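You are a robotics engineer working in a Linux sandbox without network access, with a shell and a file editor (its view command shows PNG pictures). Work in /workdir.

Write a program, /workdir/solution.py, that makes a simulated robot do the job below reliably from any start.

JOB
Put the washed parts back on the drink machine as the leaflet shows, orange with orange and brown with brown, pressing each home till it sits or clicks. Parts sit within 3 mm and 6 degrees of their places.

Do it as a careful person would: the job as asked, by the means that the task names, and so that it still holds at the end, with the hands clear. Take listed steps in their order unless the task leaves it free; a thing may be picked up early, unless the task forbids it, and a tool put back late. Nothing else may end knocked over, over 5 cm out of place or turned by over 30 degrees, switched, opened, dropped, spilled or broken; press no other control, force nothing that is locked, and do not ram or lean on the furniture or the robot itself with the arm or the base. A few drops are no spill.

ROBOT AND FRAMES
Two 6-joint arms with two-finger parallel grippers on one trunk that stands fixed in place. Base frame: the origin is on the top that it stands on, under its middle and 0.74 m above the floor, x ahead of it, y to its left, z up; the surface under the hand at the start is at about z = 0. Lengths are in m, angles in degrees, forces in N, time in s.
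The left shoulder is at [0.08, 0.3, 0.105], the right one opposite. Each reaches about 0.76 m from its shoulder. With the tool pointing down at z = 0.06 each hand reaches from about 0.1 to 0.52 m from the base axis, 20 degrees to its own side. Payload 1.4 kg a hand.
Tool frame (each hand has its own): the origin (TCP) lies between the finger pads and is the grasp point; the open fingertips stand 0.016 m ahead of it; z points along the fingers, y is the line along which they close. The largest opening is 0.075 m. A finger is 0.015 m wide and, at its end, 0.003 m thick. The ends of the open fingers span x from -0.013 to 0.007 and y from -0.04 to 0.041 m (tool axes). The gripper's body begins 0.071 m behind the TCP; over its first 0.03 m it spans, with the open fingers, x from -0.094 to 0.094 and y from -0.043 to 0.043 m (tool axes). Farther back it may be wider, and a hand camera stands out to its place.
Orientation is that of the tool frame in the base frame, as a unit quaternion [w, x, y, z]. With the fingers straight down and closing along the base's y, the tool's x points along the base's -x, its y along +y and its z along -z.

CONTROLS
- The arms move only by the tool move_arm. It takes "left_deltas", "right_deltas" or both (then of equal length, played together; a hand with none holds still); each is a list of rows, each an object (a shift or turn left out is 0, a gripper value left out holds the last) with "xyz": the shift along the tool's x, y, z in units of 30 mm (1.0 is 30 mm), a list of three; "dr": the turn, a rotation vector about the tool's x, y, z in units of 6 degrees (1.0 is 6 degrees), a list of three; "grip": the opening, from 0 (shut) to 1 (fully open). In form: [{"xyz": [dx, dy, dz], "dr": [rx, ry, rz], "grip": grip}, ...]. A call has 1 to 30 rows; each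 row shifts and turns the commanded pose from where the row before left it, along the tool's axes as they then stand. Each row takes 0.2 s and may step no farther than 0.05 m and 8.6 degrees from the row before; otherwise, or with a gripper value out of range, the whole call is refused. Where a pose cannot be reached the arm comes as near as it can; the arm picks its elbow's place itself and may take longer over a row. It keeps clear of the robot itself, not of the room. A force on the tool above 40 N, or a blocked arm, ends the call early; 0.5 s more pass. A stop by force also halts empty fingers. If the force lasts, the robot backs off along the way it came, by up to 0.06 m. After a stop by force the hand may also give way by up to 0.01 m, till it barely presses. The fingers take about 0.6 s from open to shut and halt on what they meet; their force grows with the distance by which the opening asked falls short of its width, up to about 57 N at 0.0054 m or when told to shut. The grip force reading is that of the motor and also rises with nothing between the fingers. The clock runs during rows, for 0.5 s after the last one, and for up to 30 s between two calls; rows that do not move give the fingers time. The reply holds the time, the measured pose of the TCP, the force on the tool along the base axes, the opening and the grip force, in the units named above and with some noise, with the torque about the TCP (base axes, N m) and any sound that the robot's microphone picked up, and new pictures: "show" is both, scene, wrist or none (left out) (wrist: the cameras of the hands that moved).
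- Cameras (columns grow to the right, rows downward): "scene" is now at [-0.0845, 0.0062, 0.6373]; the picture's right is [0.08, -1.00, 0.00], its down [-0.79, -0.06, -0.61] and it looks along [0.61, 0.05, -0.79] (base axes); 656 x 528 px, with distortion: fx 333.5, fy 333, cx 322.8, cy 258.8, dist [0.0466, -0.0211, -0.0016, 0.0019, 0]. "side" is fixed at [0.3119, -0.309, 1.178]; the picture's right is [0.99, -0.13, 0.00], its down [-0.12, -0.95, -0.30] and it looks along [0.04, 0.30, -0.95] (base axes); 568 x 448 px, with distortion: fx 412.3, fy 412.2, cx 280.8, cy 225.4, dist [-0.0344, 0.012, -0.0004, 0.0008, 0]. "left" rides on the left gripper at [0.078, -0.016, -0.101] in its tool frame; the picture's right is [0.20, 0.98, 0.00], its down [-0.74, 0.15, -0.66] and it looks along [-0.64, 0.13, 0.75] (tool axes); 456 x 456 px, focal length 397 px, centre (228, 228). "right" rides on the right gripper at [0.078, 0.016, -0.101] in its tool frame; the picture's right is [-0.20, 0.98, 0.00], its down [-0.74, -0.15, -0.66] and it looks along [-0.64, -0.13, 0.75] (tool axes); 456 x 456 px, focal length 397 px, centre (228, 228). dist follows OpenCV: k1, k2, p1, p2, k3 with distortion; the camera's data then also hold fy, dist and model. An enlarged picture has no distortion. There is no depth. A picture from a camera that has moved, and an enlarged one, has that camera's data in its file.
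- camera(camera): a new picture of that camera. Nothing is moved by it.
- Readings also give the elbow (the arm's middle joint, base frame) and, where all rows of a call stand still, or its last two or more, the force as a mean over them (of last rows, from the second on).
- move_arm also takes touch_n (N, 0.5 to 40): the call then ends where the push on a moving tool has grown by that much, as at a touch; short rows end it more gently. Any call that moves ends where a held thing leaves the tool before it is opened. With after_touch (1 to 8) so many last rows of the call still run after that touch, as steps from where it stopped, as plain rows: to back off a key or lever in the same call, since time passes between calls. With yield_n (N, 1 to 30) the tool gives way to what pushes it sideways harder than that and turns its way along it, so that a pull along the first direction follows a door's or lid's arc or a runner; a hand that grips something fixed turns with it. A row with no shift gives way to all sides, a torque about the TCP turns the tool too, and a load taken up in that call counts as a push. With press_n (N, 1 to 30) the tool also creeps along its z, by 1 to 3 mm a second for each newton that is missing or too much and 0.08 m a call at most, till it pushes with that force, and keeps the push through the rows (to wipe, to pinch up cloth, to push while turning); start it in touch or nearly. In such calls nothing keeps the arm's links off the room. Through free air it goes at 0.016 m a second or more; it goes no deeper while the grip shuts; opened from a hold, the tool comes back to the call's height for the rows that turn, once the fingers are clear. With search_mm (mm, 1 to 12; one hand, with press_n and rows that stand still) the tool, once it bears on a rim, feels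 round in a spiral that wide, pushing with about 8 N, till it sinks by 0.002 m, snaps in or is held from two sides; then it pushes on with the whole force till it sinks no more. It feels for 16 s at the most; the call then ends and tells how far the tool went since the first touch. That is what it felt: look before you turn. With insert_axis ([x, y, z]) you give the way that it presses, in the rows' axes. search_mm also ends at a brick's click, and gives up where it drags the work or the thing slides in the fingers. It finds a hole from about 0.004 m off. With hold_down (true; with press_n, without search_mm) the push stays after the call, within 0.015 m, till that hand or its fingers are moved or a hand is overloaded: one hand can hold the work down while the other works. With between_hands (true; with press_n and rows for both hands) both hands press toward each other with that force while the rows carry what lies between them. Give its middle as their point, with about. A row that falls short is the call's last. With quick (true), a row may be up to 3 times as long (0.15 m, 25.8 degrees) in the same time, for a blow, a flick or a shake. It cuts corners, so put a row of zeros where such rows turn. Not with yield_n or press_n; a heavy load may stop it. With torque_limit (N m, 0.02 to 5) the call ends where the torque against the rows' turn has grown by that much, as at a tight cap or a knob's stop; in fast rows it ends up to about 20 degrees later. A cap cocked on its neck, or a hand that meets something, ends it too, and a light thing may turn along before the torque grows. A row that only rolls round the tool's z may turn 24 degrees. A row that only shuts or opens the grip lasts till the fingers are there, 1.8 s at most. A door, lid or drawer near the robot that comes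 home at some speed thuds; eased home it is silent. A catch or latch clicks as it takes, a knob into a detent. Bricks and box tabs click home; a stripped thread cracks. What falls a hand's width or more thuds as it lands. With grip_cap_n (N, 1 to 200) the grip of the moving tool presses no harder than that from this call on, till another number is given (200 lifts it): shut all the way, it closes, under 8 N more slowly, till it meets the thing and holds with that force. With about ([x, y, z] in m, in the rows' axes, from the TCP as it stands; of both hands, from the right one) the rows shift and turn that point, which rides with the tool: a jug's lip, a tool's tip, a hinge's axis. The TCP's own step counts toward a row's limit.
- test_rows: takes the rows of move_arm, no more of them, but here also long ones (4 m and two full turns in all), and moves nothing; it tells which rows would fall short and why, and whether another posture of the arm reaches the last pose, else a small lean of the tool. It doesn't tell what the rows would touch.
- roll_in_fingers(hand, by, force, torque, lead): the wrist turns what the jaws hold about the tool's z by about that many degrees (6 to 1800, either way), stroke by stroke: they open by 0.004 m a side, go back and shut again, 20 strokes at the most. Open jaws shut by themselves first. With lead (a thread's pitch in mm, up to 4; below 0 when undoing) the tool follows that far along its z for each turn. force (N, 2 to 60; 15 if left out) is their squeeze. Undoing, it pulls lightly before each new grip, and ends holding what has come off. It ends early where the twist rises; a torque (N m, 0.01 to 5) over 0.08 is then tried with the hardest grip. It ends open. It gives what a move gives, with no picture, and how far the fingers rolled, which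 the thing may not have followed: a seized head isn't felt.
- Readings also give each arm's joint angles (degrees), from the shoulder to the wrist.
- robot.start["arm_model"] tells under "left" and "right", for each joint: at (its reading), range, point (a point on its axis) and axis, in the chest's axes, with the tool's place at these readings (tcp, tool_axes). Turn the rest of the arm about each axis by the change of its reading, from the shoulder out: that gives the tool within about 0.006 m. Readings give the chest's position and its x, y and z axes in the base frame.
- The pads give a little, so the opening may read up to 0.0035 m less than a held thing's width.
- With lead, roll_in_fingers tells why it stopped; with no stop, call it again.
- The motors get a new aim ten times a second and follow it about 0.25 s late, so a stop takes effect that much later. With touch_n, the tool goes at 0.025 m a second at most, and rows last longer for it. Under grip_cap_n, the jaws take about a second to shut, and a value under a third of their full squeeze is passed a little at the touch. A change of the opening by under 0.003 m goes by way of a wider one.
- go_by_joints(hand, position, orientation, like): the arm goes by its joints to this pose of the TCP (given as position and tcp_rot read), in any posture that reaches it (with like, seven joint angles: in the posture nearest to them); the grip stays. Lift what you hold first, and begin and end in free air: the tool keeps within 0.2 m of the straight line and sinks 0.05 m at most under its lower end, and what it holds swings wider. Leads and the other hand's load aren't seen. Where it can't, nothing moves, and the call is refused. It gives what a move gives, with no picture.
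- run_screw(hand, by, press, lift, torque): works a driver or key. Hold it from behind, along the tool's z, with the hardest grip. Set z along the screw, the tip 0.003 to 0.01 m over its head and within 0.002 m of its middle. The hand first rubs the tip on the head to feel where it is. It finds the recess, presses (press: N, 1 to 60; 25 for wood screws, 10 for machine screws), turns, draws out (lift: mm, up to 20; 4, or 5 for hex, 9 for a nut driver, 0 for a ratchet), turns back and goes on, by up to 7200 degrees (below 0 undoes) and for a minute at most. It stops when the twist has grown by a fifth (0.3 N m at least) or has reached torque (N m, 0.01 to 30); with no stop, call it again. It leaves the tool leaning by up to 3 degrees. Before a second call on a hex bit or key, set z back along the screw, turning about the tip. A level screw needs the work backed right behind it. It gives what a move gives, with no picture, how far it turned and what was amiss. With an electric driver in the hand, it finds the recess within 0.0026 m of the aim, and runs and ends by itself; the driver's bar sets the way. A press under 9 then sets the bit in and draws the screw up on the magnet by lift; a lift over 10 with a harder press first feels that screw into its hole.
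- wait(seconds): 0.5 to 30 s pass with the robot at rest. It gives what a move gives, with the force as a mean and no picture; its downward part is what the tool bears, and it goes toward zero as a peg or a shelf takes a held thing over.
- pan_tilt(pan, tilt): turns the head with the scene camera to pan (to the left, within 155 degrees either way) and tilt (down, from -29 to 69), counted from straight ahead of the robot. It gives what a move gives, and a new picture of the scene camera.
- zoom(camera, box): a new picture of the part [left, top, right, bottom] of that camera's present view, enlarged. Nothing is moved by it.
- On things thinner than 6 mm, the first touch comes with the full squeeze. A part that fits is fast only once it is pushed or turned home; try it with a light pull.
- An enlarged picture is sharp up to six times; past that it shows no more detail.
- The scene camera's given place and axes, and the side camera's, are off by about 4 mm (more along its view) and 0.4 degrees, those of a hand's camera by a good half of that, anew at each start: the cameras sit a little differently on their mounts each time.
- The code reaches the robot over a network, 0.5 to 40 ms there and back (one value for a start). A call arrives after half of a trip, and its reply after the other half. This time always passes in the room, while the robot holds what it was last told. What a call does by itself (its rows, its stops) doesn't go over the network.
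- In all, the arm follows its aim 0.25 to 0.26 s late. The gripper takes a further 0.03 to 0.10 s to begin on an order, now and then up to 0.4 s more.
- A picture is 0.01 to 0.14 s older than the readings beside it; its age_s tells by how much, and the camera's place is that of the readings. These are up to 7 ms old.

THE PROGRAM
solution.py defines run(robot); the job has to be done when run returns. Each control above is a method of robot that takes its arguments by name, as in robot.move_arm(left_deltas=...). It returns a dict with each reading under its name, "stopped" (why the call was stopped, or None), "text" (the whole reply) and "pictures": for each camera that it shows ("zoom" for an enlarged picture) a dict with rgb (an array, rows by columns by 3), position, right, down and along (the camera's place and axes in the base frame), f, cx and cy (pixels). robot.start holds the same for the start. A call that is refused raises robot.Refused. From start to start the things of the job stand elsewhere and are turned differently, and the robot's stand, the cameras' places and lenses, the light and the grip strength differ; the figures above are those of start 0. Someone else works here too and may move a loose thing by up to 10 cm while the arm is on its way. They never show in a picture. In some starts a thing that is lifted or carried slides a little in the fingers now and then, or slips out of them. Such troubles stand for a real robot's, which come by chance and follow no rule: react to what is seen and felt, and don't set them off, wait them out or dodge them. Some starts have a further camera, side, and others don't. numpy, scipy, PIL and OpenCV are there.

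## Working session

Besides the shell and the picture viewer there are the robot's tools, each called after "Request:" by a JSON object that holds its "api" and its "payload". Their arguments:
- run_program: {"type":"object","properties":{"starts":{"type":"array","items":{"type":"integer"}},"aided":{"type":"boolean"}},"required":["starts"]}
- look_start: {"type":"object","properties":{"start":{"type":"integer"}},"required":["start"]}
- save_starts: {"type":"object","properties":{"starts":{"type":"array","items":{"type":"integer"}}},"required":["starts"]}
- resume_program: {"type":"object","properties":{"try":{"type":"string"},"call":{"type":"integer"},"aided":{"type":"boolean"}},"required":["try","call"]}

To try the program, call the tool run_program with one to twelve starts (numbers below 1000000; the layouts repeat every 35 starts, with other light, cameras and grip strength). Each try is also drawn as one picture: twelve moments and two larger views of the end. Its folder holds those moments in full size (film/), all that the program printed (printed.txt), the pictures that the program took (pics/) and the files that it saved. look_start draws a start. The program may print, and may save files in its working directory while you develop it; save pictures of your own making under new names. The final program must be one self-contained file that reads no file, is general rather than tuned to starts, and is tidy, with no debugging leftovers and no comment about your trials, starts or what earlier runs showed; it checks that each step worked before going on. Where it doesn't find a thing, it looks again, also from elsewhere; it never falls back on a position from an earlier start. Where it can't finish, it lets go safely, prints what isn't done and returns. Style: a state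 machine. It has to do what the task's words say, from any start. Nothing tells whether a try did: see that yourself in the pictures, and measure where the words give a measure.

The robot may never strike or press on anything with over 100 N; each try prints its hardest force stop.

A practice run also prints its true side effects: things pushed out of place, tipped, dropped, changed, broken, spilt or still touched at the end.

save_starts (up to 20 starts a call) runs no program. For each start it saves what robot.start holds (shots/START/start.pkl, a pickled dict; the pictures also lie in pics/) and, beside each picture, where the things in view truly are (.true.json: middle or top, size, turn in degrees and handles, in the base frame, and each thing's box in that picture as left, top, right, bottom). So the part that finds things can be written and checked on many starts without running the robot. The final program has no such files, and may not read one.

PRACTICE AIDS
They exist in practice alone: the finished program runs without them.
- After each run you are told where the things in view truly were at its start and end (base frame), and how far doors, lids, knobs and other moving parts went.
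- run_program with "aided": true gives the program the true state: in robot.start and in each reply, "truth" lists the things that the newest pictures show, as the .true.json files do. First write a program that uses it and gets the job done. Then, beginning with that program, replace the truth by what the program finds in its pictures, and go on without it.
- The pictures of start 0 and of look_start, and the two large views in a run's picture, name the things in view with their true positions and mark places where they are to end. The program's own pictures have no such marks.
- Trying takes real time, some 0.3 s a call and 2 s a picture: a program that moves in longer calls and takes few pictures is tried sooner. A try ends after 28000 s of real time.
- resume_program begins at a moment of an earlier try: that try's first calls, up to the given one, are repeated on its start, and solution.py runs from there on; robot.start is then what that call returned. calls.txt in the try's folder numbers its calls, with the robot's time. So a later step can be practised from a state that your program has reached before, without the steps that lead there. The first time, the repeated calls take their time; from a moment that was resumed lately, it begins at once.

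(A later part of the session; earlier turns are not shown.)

```bash
cd /workdir && wc -l src/* && cat src/10_geometry.py src/20_solids.py src/30_shapes.py
```

```text
   137 src/10_geometry.py
   178 src/20_solids.py
   154 src/30_shapes.py
   149 src/35_parts.py
   263 src/40_vision.py
   129 src/50_kinematics.py
   237 src/60_arm.py
   133 src/70_planning.py
   232 src/80_bench.py
    93 src/85_grasps.py
   400 src/90_job.py
  2105 total
from collections import Counter
from dataclasses import dataclass, replace
from itertools import product

import cv2
import numpy as np
from scipy.linalg import block_diag
from scipy.ndimage import maximum_filter
from scipy.sparse.csgraph import dijkstra
from scipy.spatial import ConvexHull
from scipy.spatial.transform import Rotation

MM = 0.001
DEG = np.pi / 180


# --------------------------------------------------------------------------
# Rigid motions
# --------------------------------------------------------------------------

def turn(vector):
    """Rotation matrix of a rotation vector."""
    return cv2.Rodrigues(np.asarray(vector, float).reshape(3, 1))[0]


def turn_vector(matrix):
    return Rotation.from_matrix(matrix).as_rotvec()


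def pose(matrix=None, position=(0, 0, 0)):
    result = np.eye(4)
    if matrix is not None:
        result[:3, :3] = matrix
    result[:3, 3] = position
    return result


def shift(x=0.0, y=0.0, z=0.0):
    """A translation, given in mm."""
    return pose(None, np.array([x, y, z]) * MM)


def spin(x=0.0, y=0.0, z=0.0):
    """A rotation, given as a vector in degrees."""
    return pose(turn(np.array([x, y, z]) * DEG))


def tilt(point, x=0.0, y=0.0):
    """A rotation about a point, given in mm."""
    return shift(*point) @ spin(x, y) @ inverse(shift(*point))


def hand_at(x, y, z, yaw=0.0, pitch=0.0):
    """A pose of the hand, with the fingers pointing down and by the pitch forward."""
    return shift(x, y, z) @ spin(z=yaw) @ spin(y=180 - pitch)


def inverse(frame):
    return pose(frame[:3, :3].T, -frame[:3, :3].T @ frame[:3, 3])


def carry(frame, points):
    return np.asarray(points) @ frame[:3, :3].T + frame[:3, 3]


def carry_each(frames, points):
    return points @ np.swapaxes(frames[..., :3, :3], -1, -2) + frames[..., None, :3, 3]


def motion(twist):
    return pose(turn(twist[3:]), twist[:3])


def difference(a, b):
    """The shift and turn that take pose a to pose b, in a's axes."""
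    between = inverse(a) @ b
    return np.r_[between[:3, 3], turn_vector(between[:3, :3])]


def blend(a, b, share):
    return a @ motion(difference(a, b) * share)


def heading(frame):
    return np.arctan2(frame[1, 0], frame[0, 0]) / DEG


def lean(frame):
    return np.arccos(np.clip(frame[2, 2], -1, 1)) / DEG


def unit(vectors):
    return vectors / np.maximum(np.linalg.norm(vectors, axis=-1, keepdims=True), 1e-12)


def spread(x, y, z, roll, pitch, yaw):
    """The covariance of a pose, from its standard deviations in mm and degrees."""
    return np.diag(np.array([x * MM, y * MM, z * MM, roll * DEG, pitch * DEG, yaw * DEG]) ** 2)


def adjoint(frames):
    """Takes a small motion in a frame's own axes to the same motion in its parent's."""
    result = np.zeros((*frames.shape[:-2], 6, 6))
    result[..., :3, :3] = result[..., 3:, 3:] = frames[..., :3, :3]
    result[..., :3, 3:] = np.cross(frames[..., :3, 3:], frames[..., :3, :3], axis=-2)
    return result


def seen_from(frame, covariance):
    """The covariance of a pose, for another pose that is fixed to it."""
    back = adjoint(inverse(frame))
    return back @ covariance @ back.T


class Frame:
    """A pose relative to a parent frame."""

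    def __init__(self, local=None, parent=None):
        self.local = np.eye(4) if local is None else local
        self.parent = parent

    @property
    def world(self):
        return self.local if self.parent is None else self.parent.world @ self.local

    def put(self, world):
        self.local = world if self.parent is None else inverse(self.parent.world) @ world

    def attach(self, parent):
        world = self.world
        self.parent = parent
        self.put(world)

    def rides_on(self, other):
        return self is other or (self.parent is not None and self.parent.rides_on(other))


# --------------------------------------------------------------------------
# Solids: what a ray meets, and where the edges run (measures in mm)
# --------------------------------------------------------------------------

EDGE_STEP = 1.237 * MM
FAR = 9.0
UNKNOWN = (-1, -1, -1)
AXES = {"z": np.eye(3), "x": turn([0, 90 * DEG, 0]), "y": turn([-90 * DEG, 0, 0])}


def along_line(a, b):
    count = int(np.linalg.norm(b - a) / EDGE_STEP) + 1
    share = (np.arange(count)[:, None] + 0.5) / count
    return a + (b - a) * share, np.tile(unit(b - a), (count, 1))


class Block:
    """A convex piece; a plain one hides what is behind it but shows no edges."""

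    def __init__(self, corners, colour, plain=False):
        self.corners = np.asarray(corners, float) * MM
        self.colour = colour
        hull = ConvexHull(self.corners)
        planes = hull.equations
        self.planes = planes[np.unique(planes.round(6), axis=0, return_index=True)[1]]
        creases = {tuple(sorted(set(hull.simplices[i]) & set(hull.simplices[j])))
                   for i, beside in enumerate(hull.neighbors) for j in beside
                   if planes[i, :3] @ planes[j, :3] < 0.97}
        self.lines = [] if plain else [along_line(*self.corners[list(ends)])
                                       for ends in sorted(creases)]


def box(xs, ys, zs, colour, plain=False):
    return Block([(x, y, z) for x in xs for y in ys for z in zs], colour, plain)


class Turned:
    """A piece turned about an axis from a profile of (radius, height) points."""

    def __init__(self, profile, colour, at=(0, 0, 0), axis="z", plain=False):
        self.profile = np.asarray(profile, float) * MM
        self.colour = colour
        self.plain = plain
        self.place = pose(AXES[axis], np.asarray(at) * MM)
        radius, heights = self.profile[:, 0].max(), self.profile[:, 1]
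        self.corners = carry(self.place, [(x, y, z) for x in (-radius, radius) for y in (-radius, radius)
                                          for z in (heights.min(), heights.max())])
        self.lines = [] if plain else [self.circle(r, h) for r, h in self.profile if r > 0]
        section = np.vstack([self.profile, self.profile * [-1, 1]])
        self.sides = ConvexHull([*section, *section - [0, 1e-5]]).equations

    def circle(self, radius, height):
        angle = np.linspace(0, 2 * np.pi, int(2 * np.pi * radius / EDGE_STEP) + 1, endpoint=False)
        cos, sin, zero = np.cos(angle), np.sin(angle), np.zeros_like(angle)
        return (carry(self.place, np.c_[radius * cos, radius * sin, zero + height]),
                np.c_[-sin, cos, zero] @ self.place[:3, :3].T)

    def core(self):
        heights = self.profile[:, 1]
        return carry(self.place, np.linspace(heights.min(), heights.max(), 20)[:, None] * [0, 0, 1])

    def outline(self, eye):
        """The lines along which the sides turn away from the eye."""
        x, y, z = carry(inverse(self.place), eye)
        lines = []
        for (r0, h0), (r1, h1) in zip(self.profile, self.profile[1:]):
            if self.plain or h0 == h1:
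                continue
            ratio = (r0 + (r1 - r0) * (z - h0) / (h1 - h0)) / np.hypot(x, y)
            for side in (-1, 1) if abs(ratio) < 1 else ():
                angle = np.arctan2(y, x) + side * np.arccos(ratio)
                ends = [(r * np.cos(angle), r * np.sin(angle), h) for r, h in ((r0, h0), (r1, h1))]
                lines.append(along_line(*carry(self.place, ends)))
        return lines

    def distance(self, points):
        """How far points lie outside, were the piece filled."""
        local = carry(inverse(self.place), points)
        return (np.c_[np.hypot(local[:, 0], local[:, 1]), local[:, 2], np.ones(len(local))] @ self.sides.T).max(1)

    def cast(self, eye, rays):
        origin, ways = carry(inverse(self.place), eye), rays @ self.place[:3, :3]
        best, normal = np.full(len(rays), FAR), np.zeros((len(rays), 3))
        for (r0, h0), (r1, h1) in zip(self.profile, self.profile[1:]):
            if h0 == h1:
                roots = [(h0 - origin[2]) / ways[:, 2]]
            else:
                slope = (r1 - r0) / (h1 - h0)
                radius = r0 + slope * (origin[2] - h0)
                a = ways[:, 0] ** 2 + ways[:, 1] ** 2 - (slope * ways[:, 2]) ** 2
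                b = ways[:, :2] @ origin[:2] - radius * slope * ways[:, 2]
                root = np.sqrt(b * b - a * (origin[:2] @ origin[:2] - radius ** 2))
                roots = [(-b - root) / a, (-b + root) / a]
            for depth in roots:
                point = origin + ways * depth[:, None]
                reach = np.hypot(point[:, 0], point[:, 1])
                within = (reach - r0) * (reach - r1) if h0 == h1 else (point[:, 2] - h0) * (point[:, 2] - h1)
                hit = (within <= 0) & (depth > 0) & (depth < best)
                best[hit] = depth[hit]
                normal[hit] = np.c_[point[hit, :2] / reach[hit, None] * (h1 - h0), np.full(hit.sum(), r0 - r1)]
        return best, unit(normal) @ self.place[:3, :3].T


class Shape:
    def __init__(self, *pieces):
        self.blocks = [p for p in pieces if isinstance(p, Block)]
        self.turned = [p for p in pieces if isinstance(p, Turned)]
        self.lines = [line for p in pieces for line in p.lines]
        self.points = np.vstack([np.zeros((0, 3)), *(line[0] for line in self.lines)])
        corners = np.vstack([p.corners for p in pieces])
        self.low, self.high = corners.min(0), corners.max(0)
        self.middle, self.bounds = (self.low + self.high) / 2, np.array(list(product(*zip(self.low, self.high))))
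        if self.blocks:
            most = max(len(b.planes) for b in self.blocks)
            self.planes = np.array([np.resize(b.planes, (most, 4)) for b in self.blocks])
            self.colours = np.array([b.colour for b in self.blocks], float)

    def edges(self, eye):
        lines = self.lines + [line for p in self.turned for line in p.outline(eye)]
        if not lines:
            return np.zeros((0, 3)), np.zeros((0, 3))
        return np.vstack([line[0] for line in lines]), np.vstack([line[1] for line in lines])

    def distance(self, points):
        """How far points lie outside, or a little less."""
        gaps = [piece.distance(points) for piece in self.turned]
        if self.blocks:
            gaps.append((self.planes @ np.vstack([points.T, np.ones(len(points))])).max(1).min(0))
        return np.min(gaps, 0)

    def cast(self, eye, rays):
        """Which rays come near, and the depth, normal and colour of what each meets first."""
        low, high = ((corner - eye)[:, None] / rays.T.copy() for corner in (self.low - MM, self.high + MM))
        near = np.flatnonzero(np.maximum(low, high).min(0) > np.minimum(low, high).max(0, initial=0))
        rays = rays[near]
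        depth, normal, colour = np.full(len(near), FAR), np.zeros((len(near), 3)), np.zeros((len(near), 3))
        if self.blocks and len(near):
            slope = self.planes[..., :3] @ rays.T
            cross = -(self.planes @ [*eye, 1])[..., None] / slope
            entry = np.where(slope < 0, cross, -FAR)
            enter = entry.max(1)
            enter[(enter > np.where(slope >= 0, cross, FAR).min(1)) | (enter <= 0)] = FAR
            rows, first = np.arange(len(near)), enter.argmin(0)
            depth, colour = enter[first, rows], self.colours[first]
            normal = self.planes[first, entry[first, :, rows].argmax(1), :3]
        for piece in self.turned if len(near) else ():
            other, facing = piece.cast(eye, rays)
            hit = other < depth
            depth[hit], normal[hit], colour[hit] = other[hit], facing[hit], piece.colour
        return near, depth, normal, colour


class Body(Frame):
    def __init__(self, name, shape, local=None, parent=None):
        super().__init__(local, parent)
        self.name, self.shape = name, shape
        self.berth = 22 * MM if name in ("arm", "hand", "finger") else 0.0

    @property
    def middle(self):
        return carry(self.world, self.shape.middle)


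def trace(bodies, eye, rays):
    """Depth, normal and colour of the first surface along each ray."""
    depth = np.full(len(rays), FAR)
    normal = np.tile([0.0, 0.0, 1.0], (len(rays), 1))
    colour = np.full((len(rays), 3), -1.0)
    with np.errstate(divide="ignore", invalid="ignore"):
        for body in bodies:
            place = body.world
            near, other, facing, tint = body.shape.cast(carry(inverse(place), eye), rays @ place[:3, :3])
            hit = other < depth[near]
            index = near[hit]
            depth[index], normal[index], colour[index] = other[hit], facing[hit] @ place[:3, :3].T, tint[hit]
    return depth, normal * -np.sign((normal * rays).sum(1))[:, None], colour


# --------------------------------------------------------------------------
# The machine, its parts and the hand (mm; x away from the robot, z up)
# --------------------------------------------------------------------------

DARK, BLACK, GREY = (66, 66, 72), (25, 25, 25), (48, 48, 46)
WHITE, STEEL, WOOD = (215, 218, 215), (125, 127, 138), (125, 100, 65)
GREEN, BLUE, SLATE, BEECH = (65, 155, 95), (60, 115, 185), (118, 135, 140), (200, 182, 130)
LEFT, RIGHT = 1, -1
SIDES = (LEFT, RIGHT)
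NAMES = {LEFT: "left", RIGHT: "right"}
TINT = {LEFT: (235, 130, 35), RIGHT: (105, 58, 48)}


def both(half, middle=0.0):
    return middle - half, middle + half


def tray(xs, half, zs, wall, colour, y=0.0):
    """Four walls round a rectangle."""
    return [box((xs[0], xs[0] + wall), both(half, y), zs, colour),
            box((xs[1] - wall, xs[1]), both(half, y), zs, colour),
            *(box(xs, (y + s * half, y + s * (half - wall)), zs, colour) for s in SIDES)]


def machine_shape():
    pieces = [box((36.3, 169.5), both(109.9), (0, 171.9), DARK),
              box((-46, 36.3), both(109.9), (115, 124.6), DARK),
              box((-69, 36.3), both(109.9), (0, 7.8), DARK)]
    for s in SIDES:
        rail = [(-69, 109.9), (-69, 101.2), (-55.8, 96.1), (36.3, 96.1), (36.3, 109.9)]
        pieces += [Turned([(0, 124.65), (7.5, 124.65)], BLACK, (0, 50 * s, 0)),
                   box((56.1, 146.4), both(22.1, 50 * s), (171, 172), TINT[s]),
                   *tray((42.2, 160.5), 32.3, (171.9, 178.3), 3.2, DARK, 50 * s),
                   box((-46, -30.5), (100.8 * s, 109.9 * s), (124.6, 160), DARK),
                   box((-46, -41.2), (94.3 * s, 100.8 * s), (124.6, 160), DARK),
                   box((-35.1, -30.5), (94.3 * s, 100.8 * s), (124.6, 160), DARK),
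                   Block([(x, y * s, z) for x, y in rail for z in (7.8, 17.6)], DARK)]
    return Shape(*pieces)


def mat_shape(side):
    pieces = [box((-180, 190), (-133 * side, 156.4 * side), (0, 8), SLATE),
              box(both(13.3, -140), both(13.3, 57 * side), (8, 28.3), WOOD),
              box(both(15.3, -140), both(15.3, -10 * side), (8, 20), WOOD)]
    for x in (-40, 40):
        pieces.append(box(both(3.9, x), both(12.2, -73 * side), (8, 15), WOOD))
        pieces += [box(both(3.9, x), both(1.9, 10.3 * s - 73 * side), (15, 22.6), WOOD) for s in SIDES]
    if side == RIGHT:
        pieces += tray(both(106.7, 25), 8.9, (8, 23.5), 5.7, WOOD, 113)
    return Shape(*pieces)


def pan_shape(side):
    return Shape(box(both(47.5), both(95), (0, 3), STEEL), *tray(both(47.5), 95, (0, 17.4), 2.4, STEEL),
                 *(box(both(45.1), (84.5 * s, 92.6 * s), (3, 10.2), STEEL) for s in SIDES))


def grille_shape(side):
    slots = [box(both(33.5), both(1.5, s * (15.1 + 11.3 * i)), (2, 3.05), UNKNOWN) for s in SIDES for i in range(7)]
    return Shape(box(both(43.6), both(91), (0, 3), STEEL), box(both(36), both(1.4), (3, 20.6), STEEL), *slots)


def nozzle_shape(side):
    return Shape(Turned([(0, 0), (5, 0), (7, 3), (7, 20.6), (13.3, 20.6), (13.3, 31.7), (9.2, 31.7), (9.2, 22.9),
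                         (3.9, 22.9), (3.9, 1)], BLUE))


def funnel_shape(side):
    return Shape(Turned([(0, 0), (6.6, 0), (8.6, 3), (8.6, 9), (26.9, 22.7), (26.9, 36.8), (23.6, 36.8), (23.6, 22.6),
                         (5, 11), (5, 1)], WHITE))


def trap_shape(side):
    return Shape(Turned([(14.3, 0), (23, 0), (23, 5), (26.9, 5), (26.9, 14.6), (14.3, 14.6), (14.3, 0.01)], GREEN))


def canister_shape(side):
    spout, wide = (-69.9, -40.2), both(17.1)
    pieces = [*tray((-40.2, 69.6), 28, (0, 80), 2.9, WHITE), box((-39, 68.5), both(27), (1, 30), WHITE, plain=True),
              box(spout, wide, (8.7, 15), WHITE), box((-69.9, -60.5), wide, (31.8, 45.2), WHITE),
              box((-49.6, -40.2), wide, (31.8, 45.2), WHITE), box((-40.3, -39), both(22), (55.3, 74.1), TINT[side])]
    for s in SIDES:
        pieces += [box(spout, (8.5 * s, 17.1 * s), (15, 31.8), WHITE),
                   box((-60.5, -49.6), (6.5 * s, 17.1 * s), (31.8, 45.2), WHITE),
                   box((-25.4, 55), (27 * s, 28.1 * s), (40, 68.2), TINT[side])]
    return Shape(*pieces)


def auger_shape(side):
    return Shape(Turned([(0, -75.3), (7.4, -75.3), (7.4, -54), (0, -54)], BLACK, axis="x"),
                 Turned([(7, -54), (7, 65)], UNKNOWN, axis="x", plain=True),
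                 Turned([(6.9, 65), (2.5, 75.7), (0, 75.7)], DARK, axis="x"))


def chute_shape(side):
    tint = TINT[side]
    return Shape(box(both(24.8), both(20.4), (38.3, 42.9), tint), box((-24.8, -22.1), both(20.4), (0, 38.3), tint),
                 box(both(5, 14.8), both(5.9), (28.9, 38.3), tint, plain=True),
                 *(box((-24.8, 10.6), (17.7 * s, 20.4 * s), (0, 38.3), tint) for s in SIDES))


def lid_shape(side):
    tint = TINT[side]
    return Shape(box(both(55.9), both(28.7), (5, 8), tint), box(both(23.9), both(6.5), (8, 20.2), tint),
                 box(both(50.8), both(23.9), (0, 5), tint))


def panel_shape(side):
    discs = [Turned([(0, -2.7), (11, -2.7)], TINT[s], (-50 * s, 0, 35), "y") for s in SIDES]
    return Shape(box(both(100), both(2.5), (0, 54.8), WHITE), *discs)


def finger_shape(s):
    def section(z, xs, ys):
        return [(x, s * y, z) for x in xs for y in ys]

    tip, knee = section(16, (-7.2, 5.2), (0, 2.2)), section(-13.1, (-30, 6.1), (0.3, 6.8))
    root = section(-56.6, (-67.3, 6.8), (2.7, 24.6))
    foot = section(-56, (-72, 9), (1, 25)) + section(-72, (-88, 9), (1, 25))
    return Shape(Block(tip + knee, GREY), Block(knee + root, GREY), Block(foot, UNKNOWN, plain=True))


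def hand_shape(mount):
    """The gripper's body, and the camera on its bracket."""
    camera = carry(mount, box(both(15), both(15), (-30, -2), UNKNOWN).corners) / MM
    ends = np.array([(-15, 0, -128), camera.mean(0) - [4, 0, 0]])
    bracket = [end + [0, y, z] for end in ends for y in both(7) for z in both(7)]
    return Shape(box((-94, 8), both(44), (-97, -71), UNKNOWN, plain=True), post(32, (-200, -97), (-44, 0, 0)),
                 Block(camera, UNKNOWN, plain=True), Block(bracket, UNKNOWN, plain=True))


def post(radius, heights, at=(0, 0, 0)):
    low, high = heights
    return Turned([(0, low), (radius, low), (radius, high), (0, high)], UNKNOWN, at, plain=True)


def trunk_shape():
    """The robot's mast and the feet of its arms."""
    return Shape(post(52, (0, 50)), post(30, (50, 500), (-15, 0, 0)),
                 *(post(45, (0, 140), (60, 300 * s, 0)) for s in SIDES),
                 *(box((22, 98), both(105, 300 * s), (0, 5), UNKNOWN, plain=True) for s in SIDES))


def table_shape():
    return Shape(box((-360, 570), (-1200, 455), (-20, 0), BEECH, plain=True))


def keep_out_shape():
    """The room behind and beside the mats, where other things stand."""
    return Shape(box((362, 600), both(280), (0, 140), UNKNOWN, plain=True),
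                 box((390, 600), both(280), (0, 600), UNKNOWN, plain=True),
                 box((10, 200), (-800, -480), (0, 70), UNKNOWN, plain=True))
```

```bash
cd /workdir && cat src/35_parts.py src/40_vision.py
```

```text
# --------------------------------------------------------------------------
# The parts: where each lies, where it belongs, and how it is held
# --------------------------------------------------------------------------

PAD = shift(-3, 0, 7)
TIPS = np.array([(6, 0, 16), (-8, 0, 16), (-31, 0, -13)]) * MM
WIDEST = 75.0
DOWN, AHEAD = np.array([0.0, 0.0, -1.0]), np.array([1.0, 0.0, 0.0])


def holds(xs, lows, pitches, ys=(0,), yaws=(0,), rolls=(0,)):
    """Poses of the hand on a part: the pads at x and y, the fingertips as low as given, the hand leaning."""
    result = []
    for x, y, low, yaw, pitch, roll in product(xs, ys, lows, yaws, pitches, rolls):
        hand = hand_at(0, 0, 0, yaw, pitch)
        hand[:3, 3] = np.array([x, y, low]) * MM - [*carry(hand, PAD[:3, 3])[:2], carry(hand, TIPS)[:, 2].min()]
        result.append(spin(x=roll) @ hand)
    return np.array(result)


def corners(xs, y):
    return [(x, s * y, 0) for x in xs for s in SIDES]


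@dataclass
class Gate:
    """Where a part meets an opening on its way home."""
    place: np.ndarray           # the part's pose there, from its home
    leads: list                 # the points of it (mm) that have to find the opening
    cant: tuple = None          # by how much one near corner dips, sideways and lengthwise, to go in first

    def stations(self, way, side):
        """The part's poses from the opening on; a canted one slides into a corner before it is levelled."""
        deep = 6 * way
        if not self.cant:
            return [self.place, shift(*deep) @ self.place]
        corner = min(self.leads, key=lambda lead: lead[0] - side * lead[1])
        canted = self.place @ tilt(corner, -side * self.cant[0], -self.cant[1])
        inward = 3.5 * np.array([1, -side, 0])
        return [shift(*inward) @ canted, shift(*deep + inward) @ canted,
                shift(*deep - 1.4 * inward) @ canted, shift(*deep - 1.2 * inward) @ self.place]


@dataclass
class Kind:
    """What is known of a sort of part (mm, degrees, N)."""
    name: str
    shape: callable
    stand: tuple                # its usual place on the left mat; the right one is a mirror image
    home: tuple                 # its place on the machine, likewise, and its turn there
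    width: float                # between the fingers
    grips: np.ndarray           # poses of the hand that hold it
    gates: list
    tumbles: list               # the turns (about x and y) in which it can come to lie when it falls
    sides: tuple = SIDES        # the mats that have one
    seat: str = None            # the part that it goes on, if not the machine itself
    turns: int = 1              # in how many turns about the upright it looks the same
    spare: float = 16           # how much wider than it the fingers open
    weight: float = 0.3
    forces: tuple = (15, 22)    # that press it home, tried one after the other
    clicks: bool = False
    level: bool = False         # whether it goes in from the front, not from above
    rest: np.ndarray = None     # its pose, from its home, where it is let go
    shoves: np.ndarray = None   # poses of the shut hand that push it on from there
    play: tuple = (0,)          # how it can lean where it stands
    stands: bool = True         # whether it stands safely on the table by itself

    def __post_init__(self):
        self.way = AHEAD if self.level else DOWN
        self.rest = np.eye(4) if self.rest is None else self.rest
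        self.opening = min(self.width + self.spare, WIDEST)
        self.alike = np.array([spin(z=360 * i / self.turns) for i in range(self.turns)])
        self.leans = np.array([spin(x=angle) for angle in self.play])
        self.rests = [spin(z=yaw) @ spin(*tumble) for tumble in [(0, 0), *self.tumbles]
                      for yaw in range(0, 360 if max(np.mod(tumble, 180)) else 360 // self.turns, 30)]

    def stations(self, side, gate=0):
        return self.gates[gate].stations(self.way, side)

    def before(self, distance, side, gate=0):
        """Its pose so far before a gate, in the hand on a side."""
        return shift(*-distance * self.way) @ self.stations(side, gate)[0]


ROUND = 24
OVER = (180, 0)
NOSE_UP = tilt((-43.6, 0, 0), y=-10)
KINDS = [
    Kind("pan", pan_shape, (140.5, -9.5, 8), (-11.2, 0, 8, 0), 2.4,
         holds([-46.3], [4.5], range(0, 41, 10), range(-60, 61, 20), (90, -90)),
         [Gate(shift(-107, 0, 3), corners([47.5], 95))], [OVER],
         sides=(LEFT,), turns=2, spare=14, forces=(1, 4, 7), level=True, rest=shift(-45),
         shoves=holds([-57], [3], (40, 45, 50), (-20, 0, 20), range(-45, 46, 15), (-15, 0, 15))),
    Kind("grille", grille_shape, (140, 22, 8), (-11.2, 0, 18.2, 0), 2.8, holds((-33, -20, 0, 20), [7], range(0, 51, 5)),
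         [Gate(shift(z=7.2) @ NOSE_UP, corners([-43.6], 91), (4, 0))], [(169, 0)],
         sides=(RIGHT,), seat="pan", turns=2, spare=12, forces=(2, 4), rest=shift(-4) @ NOSE_UP),
    Kind("nozzle", nozzle_shape, (-140, 57, 9), (0, 50, 104.2, 0), 26.6, holds([0], [22.5], range(0, 46, 5)),
         [Gate(shift(z=20.6), [(0, 0, 0)])], [OVER, (70, 0)], turns=ROUND, forces=(20, 28), clicks=True, stands=False),
    Kind("funnel", funnel_shape, (-140, -10, 9), (0, 50, 129, 0), 53.8, holds([0], [22], range(0, 46, 5)),
         [Gate(shift(z=7), [(0, 0, 0)])], [OVER, (48, 0), (90, 0)], seat="nozzle", turns=ROUND, stands=False),
    Kind("trap", trap_shape, (-135, -93, 8), (0, 50, 160.5, 0), 53.8, holds([0], [6], range(0, 46, 5)),
         [Gate(shift(z=5), corners(both(16), 16))], [OVER, (90, 0)], seat="funnel", turns=ROUND),
    Kind("canister", canister_shape, (0, 0, 8), (86.3, 50, 172.2, 0), 56, holds([10], (45, 58), range(10, 61, 5)),
         [Gate(shift(z=6.3), corners((-40, 70), 28))], [(90, 0), (-90, 0), OVER, (0, 90)],
         spare=19, weight=2, clicks=True),
    Kind("auger", auger_shape, (0, -73, 23), (77, 50, 195.5, 0), 14.8,
         holds([-64], [-5], range(10, 51, 5), rolls=range(-45, 46, 15)), [Gate(shift(-137), [(75, 0, 0)])], [],
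         seat="canister", spare=14, forces=(0, 3), level=True, rest=shift(-18),
         shoves=holds([-84], [-5], (50, 60, 70), yaws=(-30, -15, 0, 15, 30))),
    Kind("chute", chute_shape, (-138, 130, 8), (16.4, 50, 178.9, 0), 40.8, holds((-15, -7), (14, 26), range(-25, 61, 5)),
         [Gate(shift(z=38.3), corners([-5], 19)), Gate(shift(z=9.4), [(14.8, 0, 29)])],
         [OVER, (90, 0), (-90, 0), (0, -90), (0, 70)], seat="canister", forces=(4, 7, 10, 14), clicks=True),
    Kind("lid", lid_shape, (5, 97, 8), (101, 50, 247.2, 0), 13, holds((-14, 0), (10, 13), range(0, 56, 5)),
         [Gate(shift(z=5), corners(both(50.8), 23.9), (5, 3.5))], [OVER, (151, 0)],
         seat="canister", turns=2, clicks=True),
    Kind("panel", panel_shape, (25, -113, 8), (-38.2, 0, 125.4, -90), 5,
         holds((-85, -75, 30, 60, 85), [40], range(0, 61, 10)), [Gate(shift(z=34.6), [(-100, 0, 0), (100, 0, 0)])],
         [(90, 0), (-90, 0)], sides=(RIGHT,), spare=10, weight=0.6, forces=(4, 8), play=(0, -6, 6), stands=False),
]


class Part(Body):
    def __init__(self, kind, side, mat):
        mirror = np.array([1, side, 1])
        super().__init__(kind.name, kind.shape(side), shift(*kind.stand * mirror), mat)
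        self.kind, self.side = kind, side
        self.doubt = spread(2, 2, 0.05, 0.02, 0.02, 3)
        self.taken = None       # its pose in the hand, as last made sure of
        self.clear = 1.0        # how well it was then seen
        self.placed = False     # whether it has been let go on the machine
        self.pressed = False    # whether it has been pressed home
        self.home = shift(*kind.home[:3] * mirror) @ spin(z=kind.home[3])
        self.title = f"{NAMES[side]} {kind.name}" if len(kind.sides) > 1 else kind.name
        self.turn_step = min(300 * MM / np.linalg.norm(self.shape.high - self.shape.low), 5)

    def goes_on(self, other):
        return self.kind.seat == other.name and (self.side == other.side or len(other.kind.sides) == 1)

    def face_home(self):
        """Of the poses in which it looks the same, take the one nearest to that at its home."""
        self.local = max(self.local @ self.kind.alike, key=lambda local: np.trace(local[:3, :3].T @ self.home[:3, :3]))

    def astray(self):
        """How far it is from its home, in mm and in degrees."""
        between = inverse(self.home) @ self.local
        angle = lean(between) if self.kind.turns == ROUND else np.linalg.norm(turn_vector(between[:3, :3])) / DEG
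        return np.linalg.norm(carry(between, self.shape.middle) - self.shape.middle) / MM, angle
# --------------------------------------------------------------------------
# Vision: fitting the edges of the shapes to those in the pictures
# --------------------------------------------------------------------------

def camera_pose(picture):
    axes = np.array([picture["right"], picture["down"], picture["along"]], float).T
    return pose(Rotation.from_matrix(axes).as_matrix(), picture["position"])


class View(Frame):
    """A picture freed of distortion, taken by a camera that rides on a frame."""

    def __init__(self, picture, parent):
        super().__init__(None, parent)
        self.focal = np.array([picture["f"], picture.get("fy", picture["f"])], float)
        self.centre = np.array([picture["cx"], picture["cy"]], float)
        self.rgb = np.asarray(picture["rgb"], np.float32)
        self.size = np.array(self.rgb.shape[1::-1])
        if "dist" in picture:
            lens = np.diag([*self.focal, 1.0])
            lens[:2, 2] = self.centre
            maps = cv2.initUndistortRectifyMap(lens, np.asarray(picture["dist"], float), None, lens,
                                               tuple(map(int, self.size)), cv2.CV_32FC1)
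            self.rgb = cv2.remap(self.rgb, *maps, cv2.INTER_LINEAR, borderMode=cv2.BORDER_REPLICATE)
        self.slopes = {}

    def pixels(self, local):
        return local[..., :2] / np.maximum(local[..., 2:], 1e-3) * self.focal + self.centre - 0.5

    def project(self, points):
        return self.pixels(carry(inverse(self.world), points))

    def rays(self, pixels):
        flat = (pixels + 0.5 - self.centre) / self.focal
        return unit(np.c_[flat, np.ones(len(flat))]) @ self.world[:3, :3].T

    def shows(self, pixels, border=3):
        return ((pixels >= border) & (pixels <= self.size - 1 - border)).all(-1)

    def within(self, bodies):
        """Those of some bodies that may be in the picture."""
        local = carry_each(inverse(self.world) @ np.array([body.world for body in bodies]),
                           np.array([body.shape.bounds for body in bodies]))
        scaled = local[..., :2] * self.focal + local[..., 2:] * self.centre
        beyond = np.dstack([scaled < 0, scaled > local[..., 2:] * self.size]).all(1).any(1)
        return [body for body, out in zip(bodies, beyond) if not out]

    def slope(self, blur):
        """Colour gradients across and down the picture, relative to the brightness there."""
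        if blur not in self.slopes:
            smooth = cv2.GaussianBlur(self.rgb, (0, 0), blur)
            level = cv2.GaussianBlur(self.rgb.mean(2), (0, 0), 2 * blur + 3)[..., None] + 25
            parts = [cv2.Sobel(smooth, cv2.CV_32F, dx, 1 - dx) for dx in (1, 0)]
            self.slopes[blur] = np.dstack(parts) * np.float32(np.hypot(blur, 1.0) * 2.5 / 8) / level
        return self.slopes[blur]


def enlarged(robot, camera, whole, point, factor):
    """A sharper picture of the surroundings of a point, out of a camera's whole view."""
    half = whole.size / np.clip(factor, 1.01, 6) / 2
    middle = np.clip(whole.project(point), half, whole.size - half)
    reply = robot.zoom(camera=camera, box=[float(v) for v in (*middle - half, *middle + half)])
    return View(reply["pictures"]["zoom"], whole.parent)


class Edges:
    """Points on the edges of a body that a view should show, and the colour step at each."""

    def __init__(self, view, body, scene, gap=5.0):
        self.view, self.body = view, body
        to_view = inverse(view.world) @ body.world
        points, ways = body.shape.edges(inverse(to_view)[:3, 3])
        local = carry(to_view, points)
        pixels = view.pixels(local)
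        step = view.pixels(carry(to_view, points + ways * EDGE_STEP)) - pixels
        length = np.minimum(np.linalg.norm(step, axis=1), gap)
        due = np.diff(np.floor(np.cumsum(length) / gap), prepend=0) > 0
        index = np.flatnonzero(due & view.shows(pixels) & (local[:, 2] > 0.03))
        across = unit(step[index])[:, ::-1] * [1, -1]
        eye = view.world[:3, 3]
        sides = np.vstack([pixels[index] + across * offset for offset in (0, -0.9, 0.9)])
        depth, normal, colour = (a.reshape(3, len(index), *a.shape[1:])
                                 for a in trace(scene, eye, view.rays(sides)))
        distance = np.linalg.norm(local[index], axis=1)
        clear = (depth[0] > distance - 0.7 * MM) & (depth[1:].min(0) > distance - 6 * MM)
        real = ((abs(depth[1] - depth[2]) > 3 * MM) | ((normal[1] * normal[2]).sum(1) < 0.85)
                | (colour[1] != colour[2]).any(1))
        tone = colour * (0.62 + 0.38 * np.clip(normal[..., 2:], -0.3, 1))
        rise = (tone[2] - tone[1]) / ((tone[2] + tone[1]).mean(1, keepdims=True) / 2 + 25)
        known = (colour[1:, :, 0] >= 0).all(0)
        signed = known & (np.linalg.norm(rise, axis=1) > 0.3)
        keep = clear & real
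        self.index = index[keep]
        self.points, self.across, self.signed = points[self.index], across[keep], signed[keep]
        tint = unit(np.where(signed[:, None], rise, 1.0))[keep]
        along = self.across[:, ::-1] * [-1, 1]
        self.probes = np.stack([(way[:, :, None] * tint[:, None]).reshape(-1, 6)
                                for way in (self.across, along)], -1).astype(np.float32)
        self.metres = distance[keep] / view.focal[0]

    def __len__(self):
        return len(self.points)

    def local(self):
        return carry(inverse(self.view.world) @ self.body.world, self.points)

    def contrast(self, slopes):
        """How well gradients (points by trials by 6) agree with the expected edges."""
        both = slopes @ self.probes
        rise = both[..., 0]
        rise = np.maximum(rise, -rise * np.where(self.signed, 0.2, 1.0).astype(np.float32)[:, None])
        return np.maximum(rise - 0.7 * abs(both[..., 1]), 0)

    def match(self, reach):
        """The likeliest edge within reach of each point: its pixel and its strength."""
        blur = 1.0 if reach < 6 else 1.6
        offsets = np.arange(-np.ceil(reach) - 1, np.ceil(reach) + 1.1, 0.5 if reach < 6 else 1.0)
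        pixels = self.view.pixels(self.local())
        grid = (pixels[:, None] + offsets[:, None] * self.across[:, None]).astype(np.float32)
        rise = self.contrast(cv2.remap(self.view.slope(blur), grid, None, cv2.INTER_LINEAR))
        before, middle, after = rise[:, :-2], rise[:, 1:-1], rise[:, 2:]
        merit = strength(middle) * ((middle >= before) & (middle > after))
        best = (merit * np.exp(-(offsets[1:-1] / reach) ** 2 * 1.5)).argmax(1)
        rows = np.arange(len(self))
        before, middle, after = before[rows, best], middle[rows, best], after[rows, best]
        fine = np.clip((before - after) / (2 * np.minimum(before + after - 2 * middle, -1e-6)), -0.5, 0.5)
        offset = offsets[1:-1][best] + fine * (offsets[1] - offsets[0])
        return pixels + offset[:, None] * self.across, merit[rows, best]

    def misses(self, targets):
        return ((targets - self.view.pixels(self.local())) * self.across).sum(1)

    def jacobian(self, frame):
        """How each point moves across its edge as a frame moves along its own axes."""
        sign = self.body.rides_on(frame) - self.view.rides_on(frame)
        if not sign:
            return np.zeros((len(self), 6))
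        local = self.local()
        scaled = self.across * self.view.focal / local[:, 2:]
        push = np.c_[scaled, -(scaled * local[:, :2]).sum(1) / local[:, 2]]
        to_frame = inverse(frame.world) @ self.view.world
        push = push @ to_frame[:3, :3].T
        return sign * np.c_[push, np.cross(carry(to_frame, local), push)]

    def agreement(self):
        """Per point, from 0 to 1: is there an edge just where it is expected?"""
        targets, merit = self.match(2.5)
        return merit * np.exp(-0.5 * (self.misses(targets) / np.hypot(0.9, 0.4 * MM / self.metres)) ** 2)


def strength(rise):
    return rise * rise / (rise * rise + 0.01)


def edge_sets(views, bodies, scene, gap=5.0):
    sets = []
    for view in views:
        shown = view.within(scene)
        sets += [Edges(view, body, shown, gap) for body in bodies if body in shown]
    return [edges for edges in sets if len(edges) > 2]


def agreement(sets):
    """The share of expected edges that are there; a few points count for less."""
    return float(sum(edges.agreement().sum() for edges in sets) / (sum(map(len, sets)) + 8))


def refine(sets, priors, reaches):
    """Move the frames in priors {frame: (expected pose, covariance)} till the edges lie on the pictures' own.

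    Returns the covariance that remains for each frame."""
    frames = list(priors)
    stiffness = np.linalg.inv(block_diag(*(priors[frame][1] for frame in frames)))
    for reach in reaches:
        matches = [edges.match(reach) for edges in sets]
        for _ in range(2):
            normal = stiffness.copy()
            pull = stiffness @ np.concatenate([difference(frame.local, priors[frame][0]) for frame in frames])
            for edges, (targets, merit) in zip(sets, matches):
                miss = edges.misses(targets)
                noise = np.hypot(0.6, 0.25 * MM / edges.metres)
                weight = merit / (1 + (miss / np.maximum(noise, reach / 3)) ** 2) ** 2 / noise ** 2 / 3
                jacobian = np.hstack([edges.jacobian(frame) for frame in frames])
                normal += jacobian.T @ (jacobian * weight[:, None])
                pull += jacobian.T @ (weight * miss)
            for frame, step in zip(frames, np.linalg.solve(normal, pull).reshape(-1, 6)):
                frame.local = frame.local @ motion(step)
    left = np.linalg.inv(normal)
    return {frame: left[6 * i:6 * i + 6, 6 * i:6 * i + 6] for i, frame in enumerate(frames)}


def lattice(x=None, y=None, z=None, roll=None, pitch=None, yaw=None):
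    """All motions on a grid: a (limit, step) for each shift (mm) and turn (degrees) that varies."""
    axes = [np.arange(-int(r[0] / r[1]), int(r[0] / r[1]) + 1) * r[1] if r else [0.0]
            for r in (x, y, z, roll, pitch, yaw)]
    twists = np.stack(np.meshgrid(*axes, indexing="ij"), -1)
    moves = np.tile(np.eye(4), (*twists.shape[:-1], 1, 1))
    turned = Rotation.from_rotvec(twists[..., 3:].reshape(-1, 3) * DEG).as_matrix()
    moves[..., :3, :3] = turned.reshape(*twists.shape[:-1], 3, 3)
    moves[..., :3, 3] = twists[..., :3] * MM
    return moves


def sweep(sets, frame, grid, blur, count):
    """The best few poses of a frame, out of a grid of motions, that meet more edges than their neighbours."""
    trials = grid.reshape(-1, 4, 4)
    total = np.zeros(len(trials))
    for edges in sets:
        view = edges.view
        if edges.body.rides_on(frame) == view.rides_on(frame):
            continue
        moves = trials if edges.body.rides_on(frame) else np.linalg.inv(trials)
        moves = (inverse(view.world) @ frame.world @ moves @ inverse(frame.world) @ edges.body.world)
        points = np.c_[edges.points, np.ones(len(edges))].astype(np.float32)
        slopes = view.slope(blur).reshape(-1, 6)
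        for first in range(0, len(trials), 1000):
            some = moves[first:first + 1000, :3].astype(np.float32)
            pixels = view.pixels((points @ some.reshape(-1, 4).T).reshape(len(edges), -1, 3))
            cells = np.clip(pixels + 0.5, 0, view.size - 1).astype(np.int32)
            merit = strength(edges.contrast(slopes[cells[..., 1] * view.size[0] + cells[..., 0]]) / 2)
            total[first:first + 1000] += np.where(view.shows(pixels, 0), merit, 0.15).sum(0)
    peaks = np.flatnonzero(total == maximum_filter(total.reshape(grid.shape[:-2]), 3).ravel())
    return [{frame: frame.local @ trials[peak]} for peak in peaks[np.argsort(-total[peaks])[:count]]]


def poses_of(frames):
    return {frame: frame.local for frame in frames}


def assume(poses):
    for frame, local in poses.items():
        frame.local = local


def settle_on(views, bodies, scene, priors, starts, gap=7.0):
    """Refine from each of some starts {frame: pose}, and keep the outcome that agrees best.

    Returns how well it agrees, and the covariances that remain."""
    before, outcomes = poses_of(priors), []
    for start in starts:
        assume({**before, **start})
        sets = edge_sets(views, bodies, scene, gap)
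        left = refine(sets, priors, (9, 7, 5, 3))
        outcomes.append((agreement(sets), left, poses_of(priors)))
    score, left, best = max(outcomes, key=lambda outcome: outcome[0])
    assume(best)
    return score, left


def likeness(view, body, scene):
    """How much of a body's outline is filled with its own colours, in the light that its surroundings show."""
    corners = view.project(carry(body.world, body.shape.bounds))
    pixels = np.array(list(product(*np.linspace(corners.min(0) - 8, corners.max(0) + 8, 36).T)))
    pixels = pixels[view.shows(pixels)]
    (depth, _, colour), alone = (trace(bodies, view.world[:3, 3], view.rays(pixels)) for bodies in (scene, [body]))
    known = colour[:, 0] >= 0
    own, around = known & (alone[0] == depth), known & (alone[0] > depth)
    if own.sum() < 8 or around.sum() < 8:
        return 0.0
    column, row = pixels.round().astype(int).T
    cast = np.log((view.rgb[row, column] + 15) / (colour + 15))
    cast = cast[own] - np.median(cast[around], axis=0)
    return float(np.mean((np.ptp(cast, axis=1) < 0.4) & (abs(cast.mean(1) + 0.15) < 0.75)))
```

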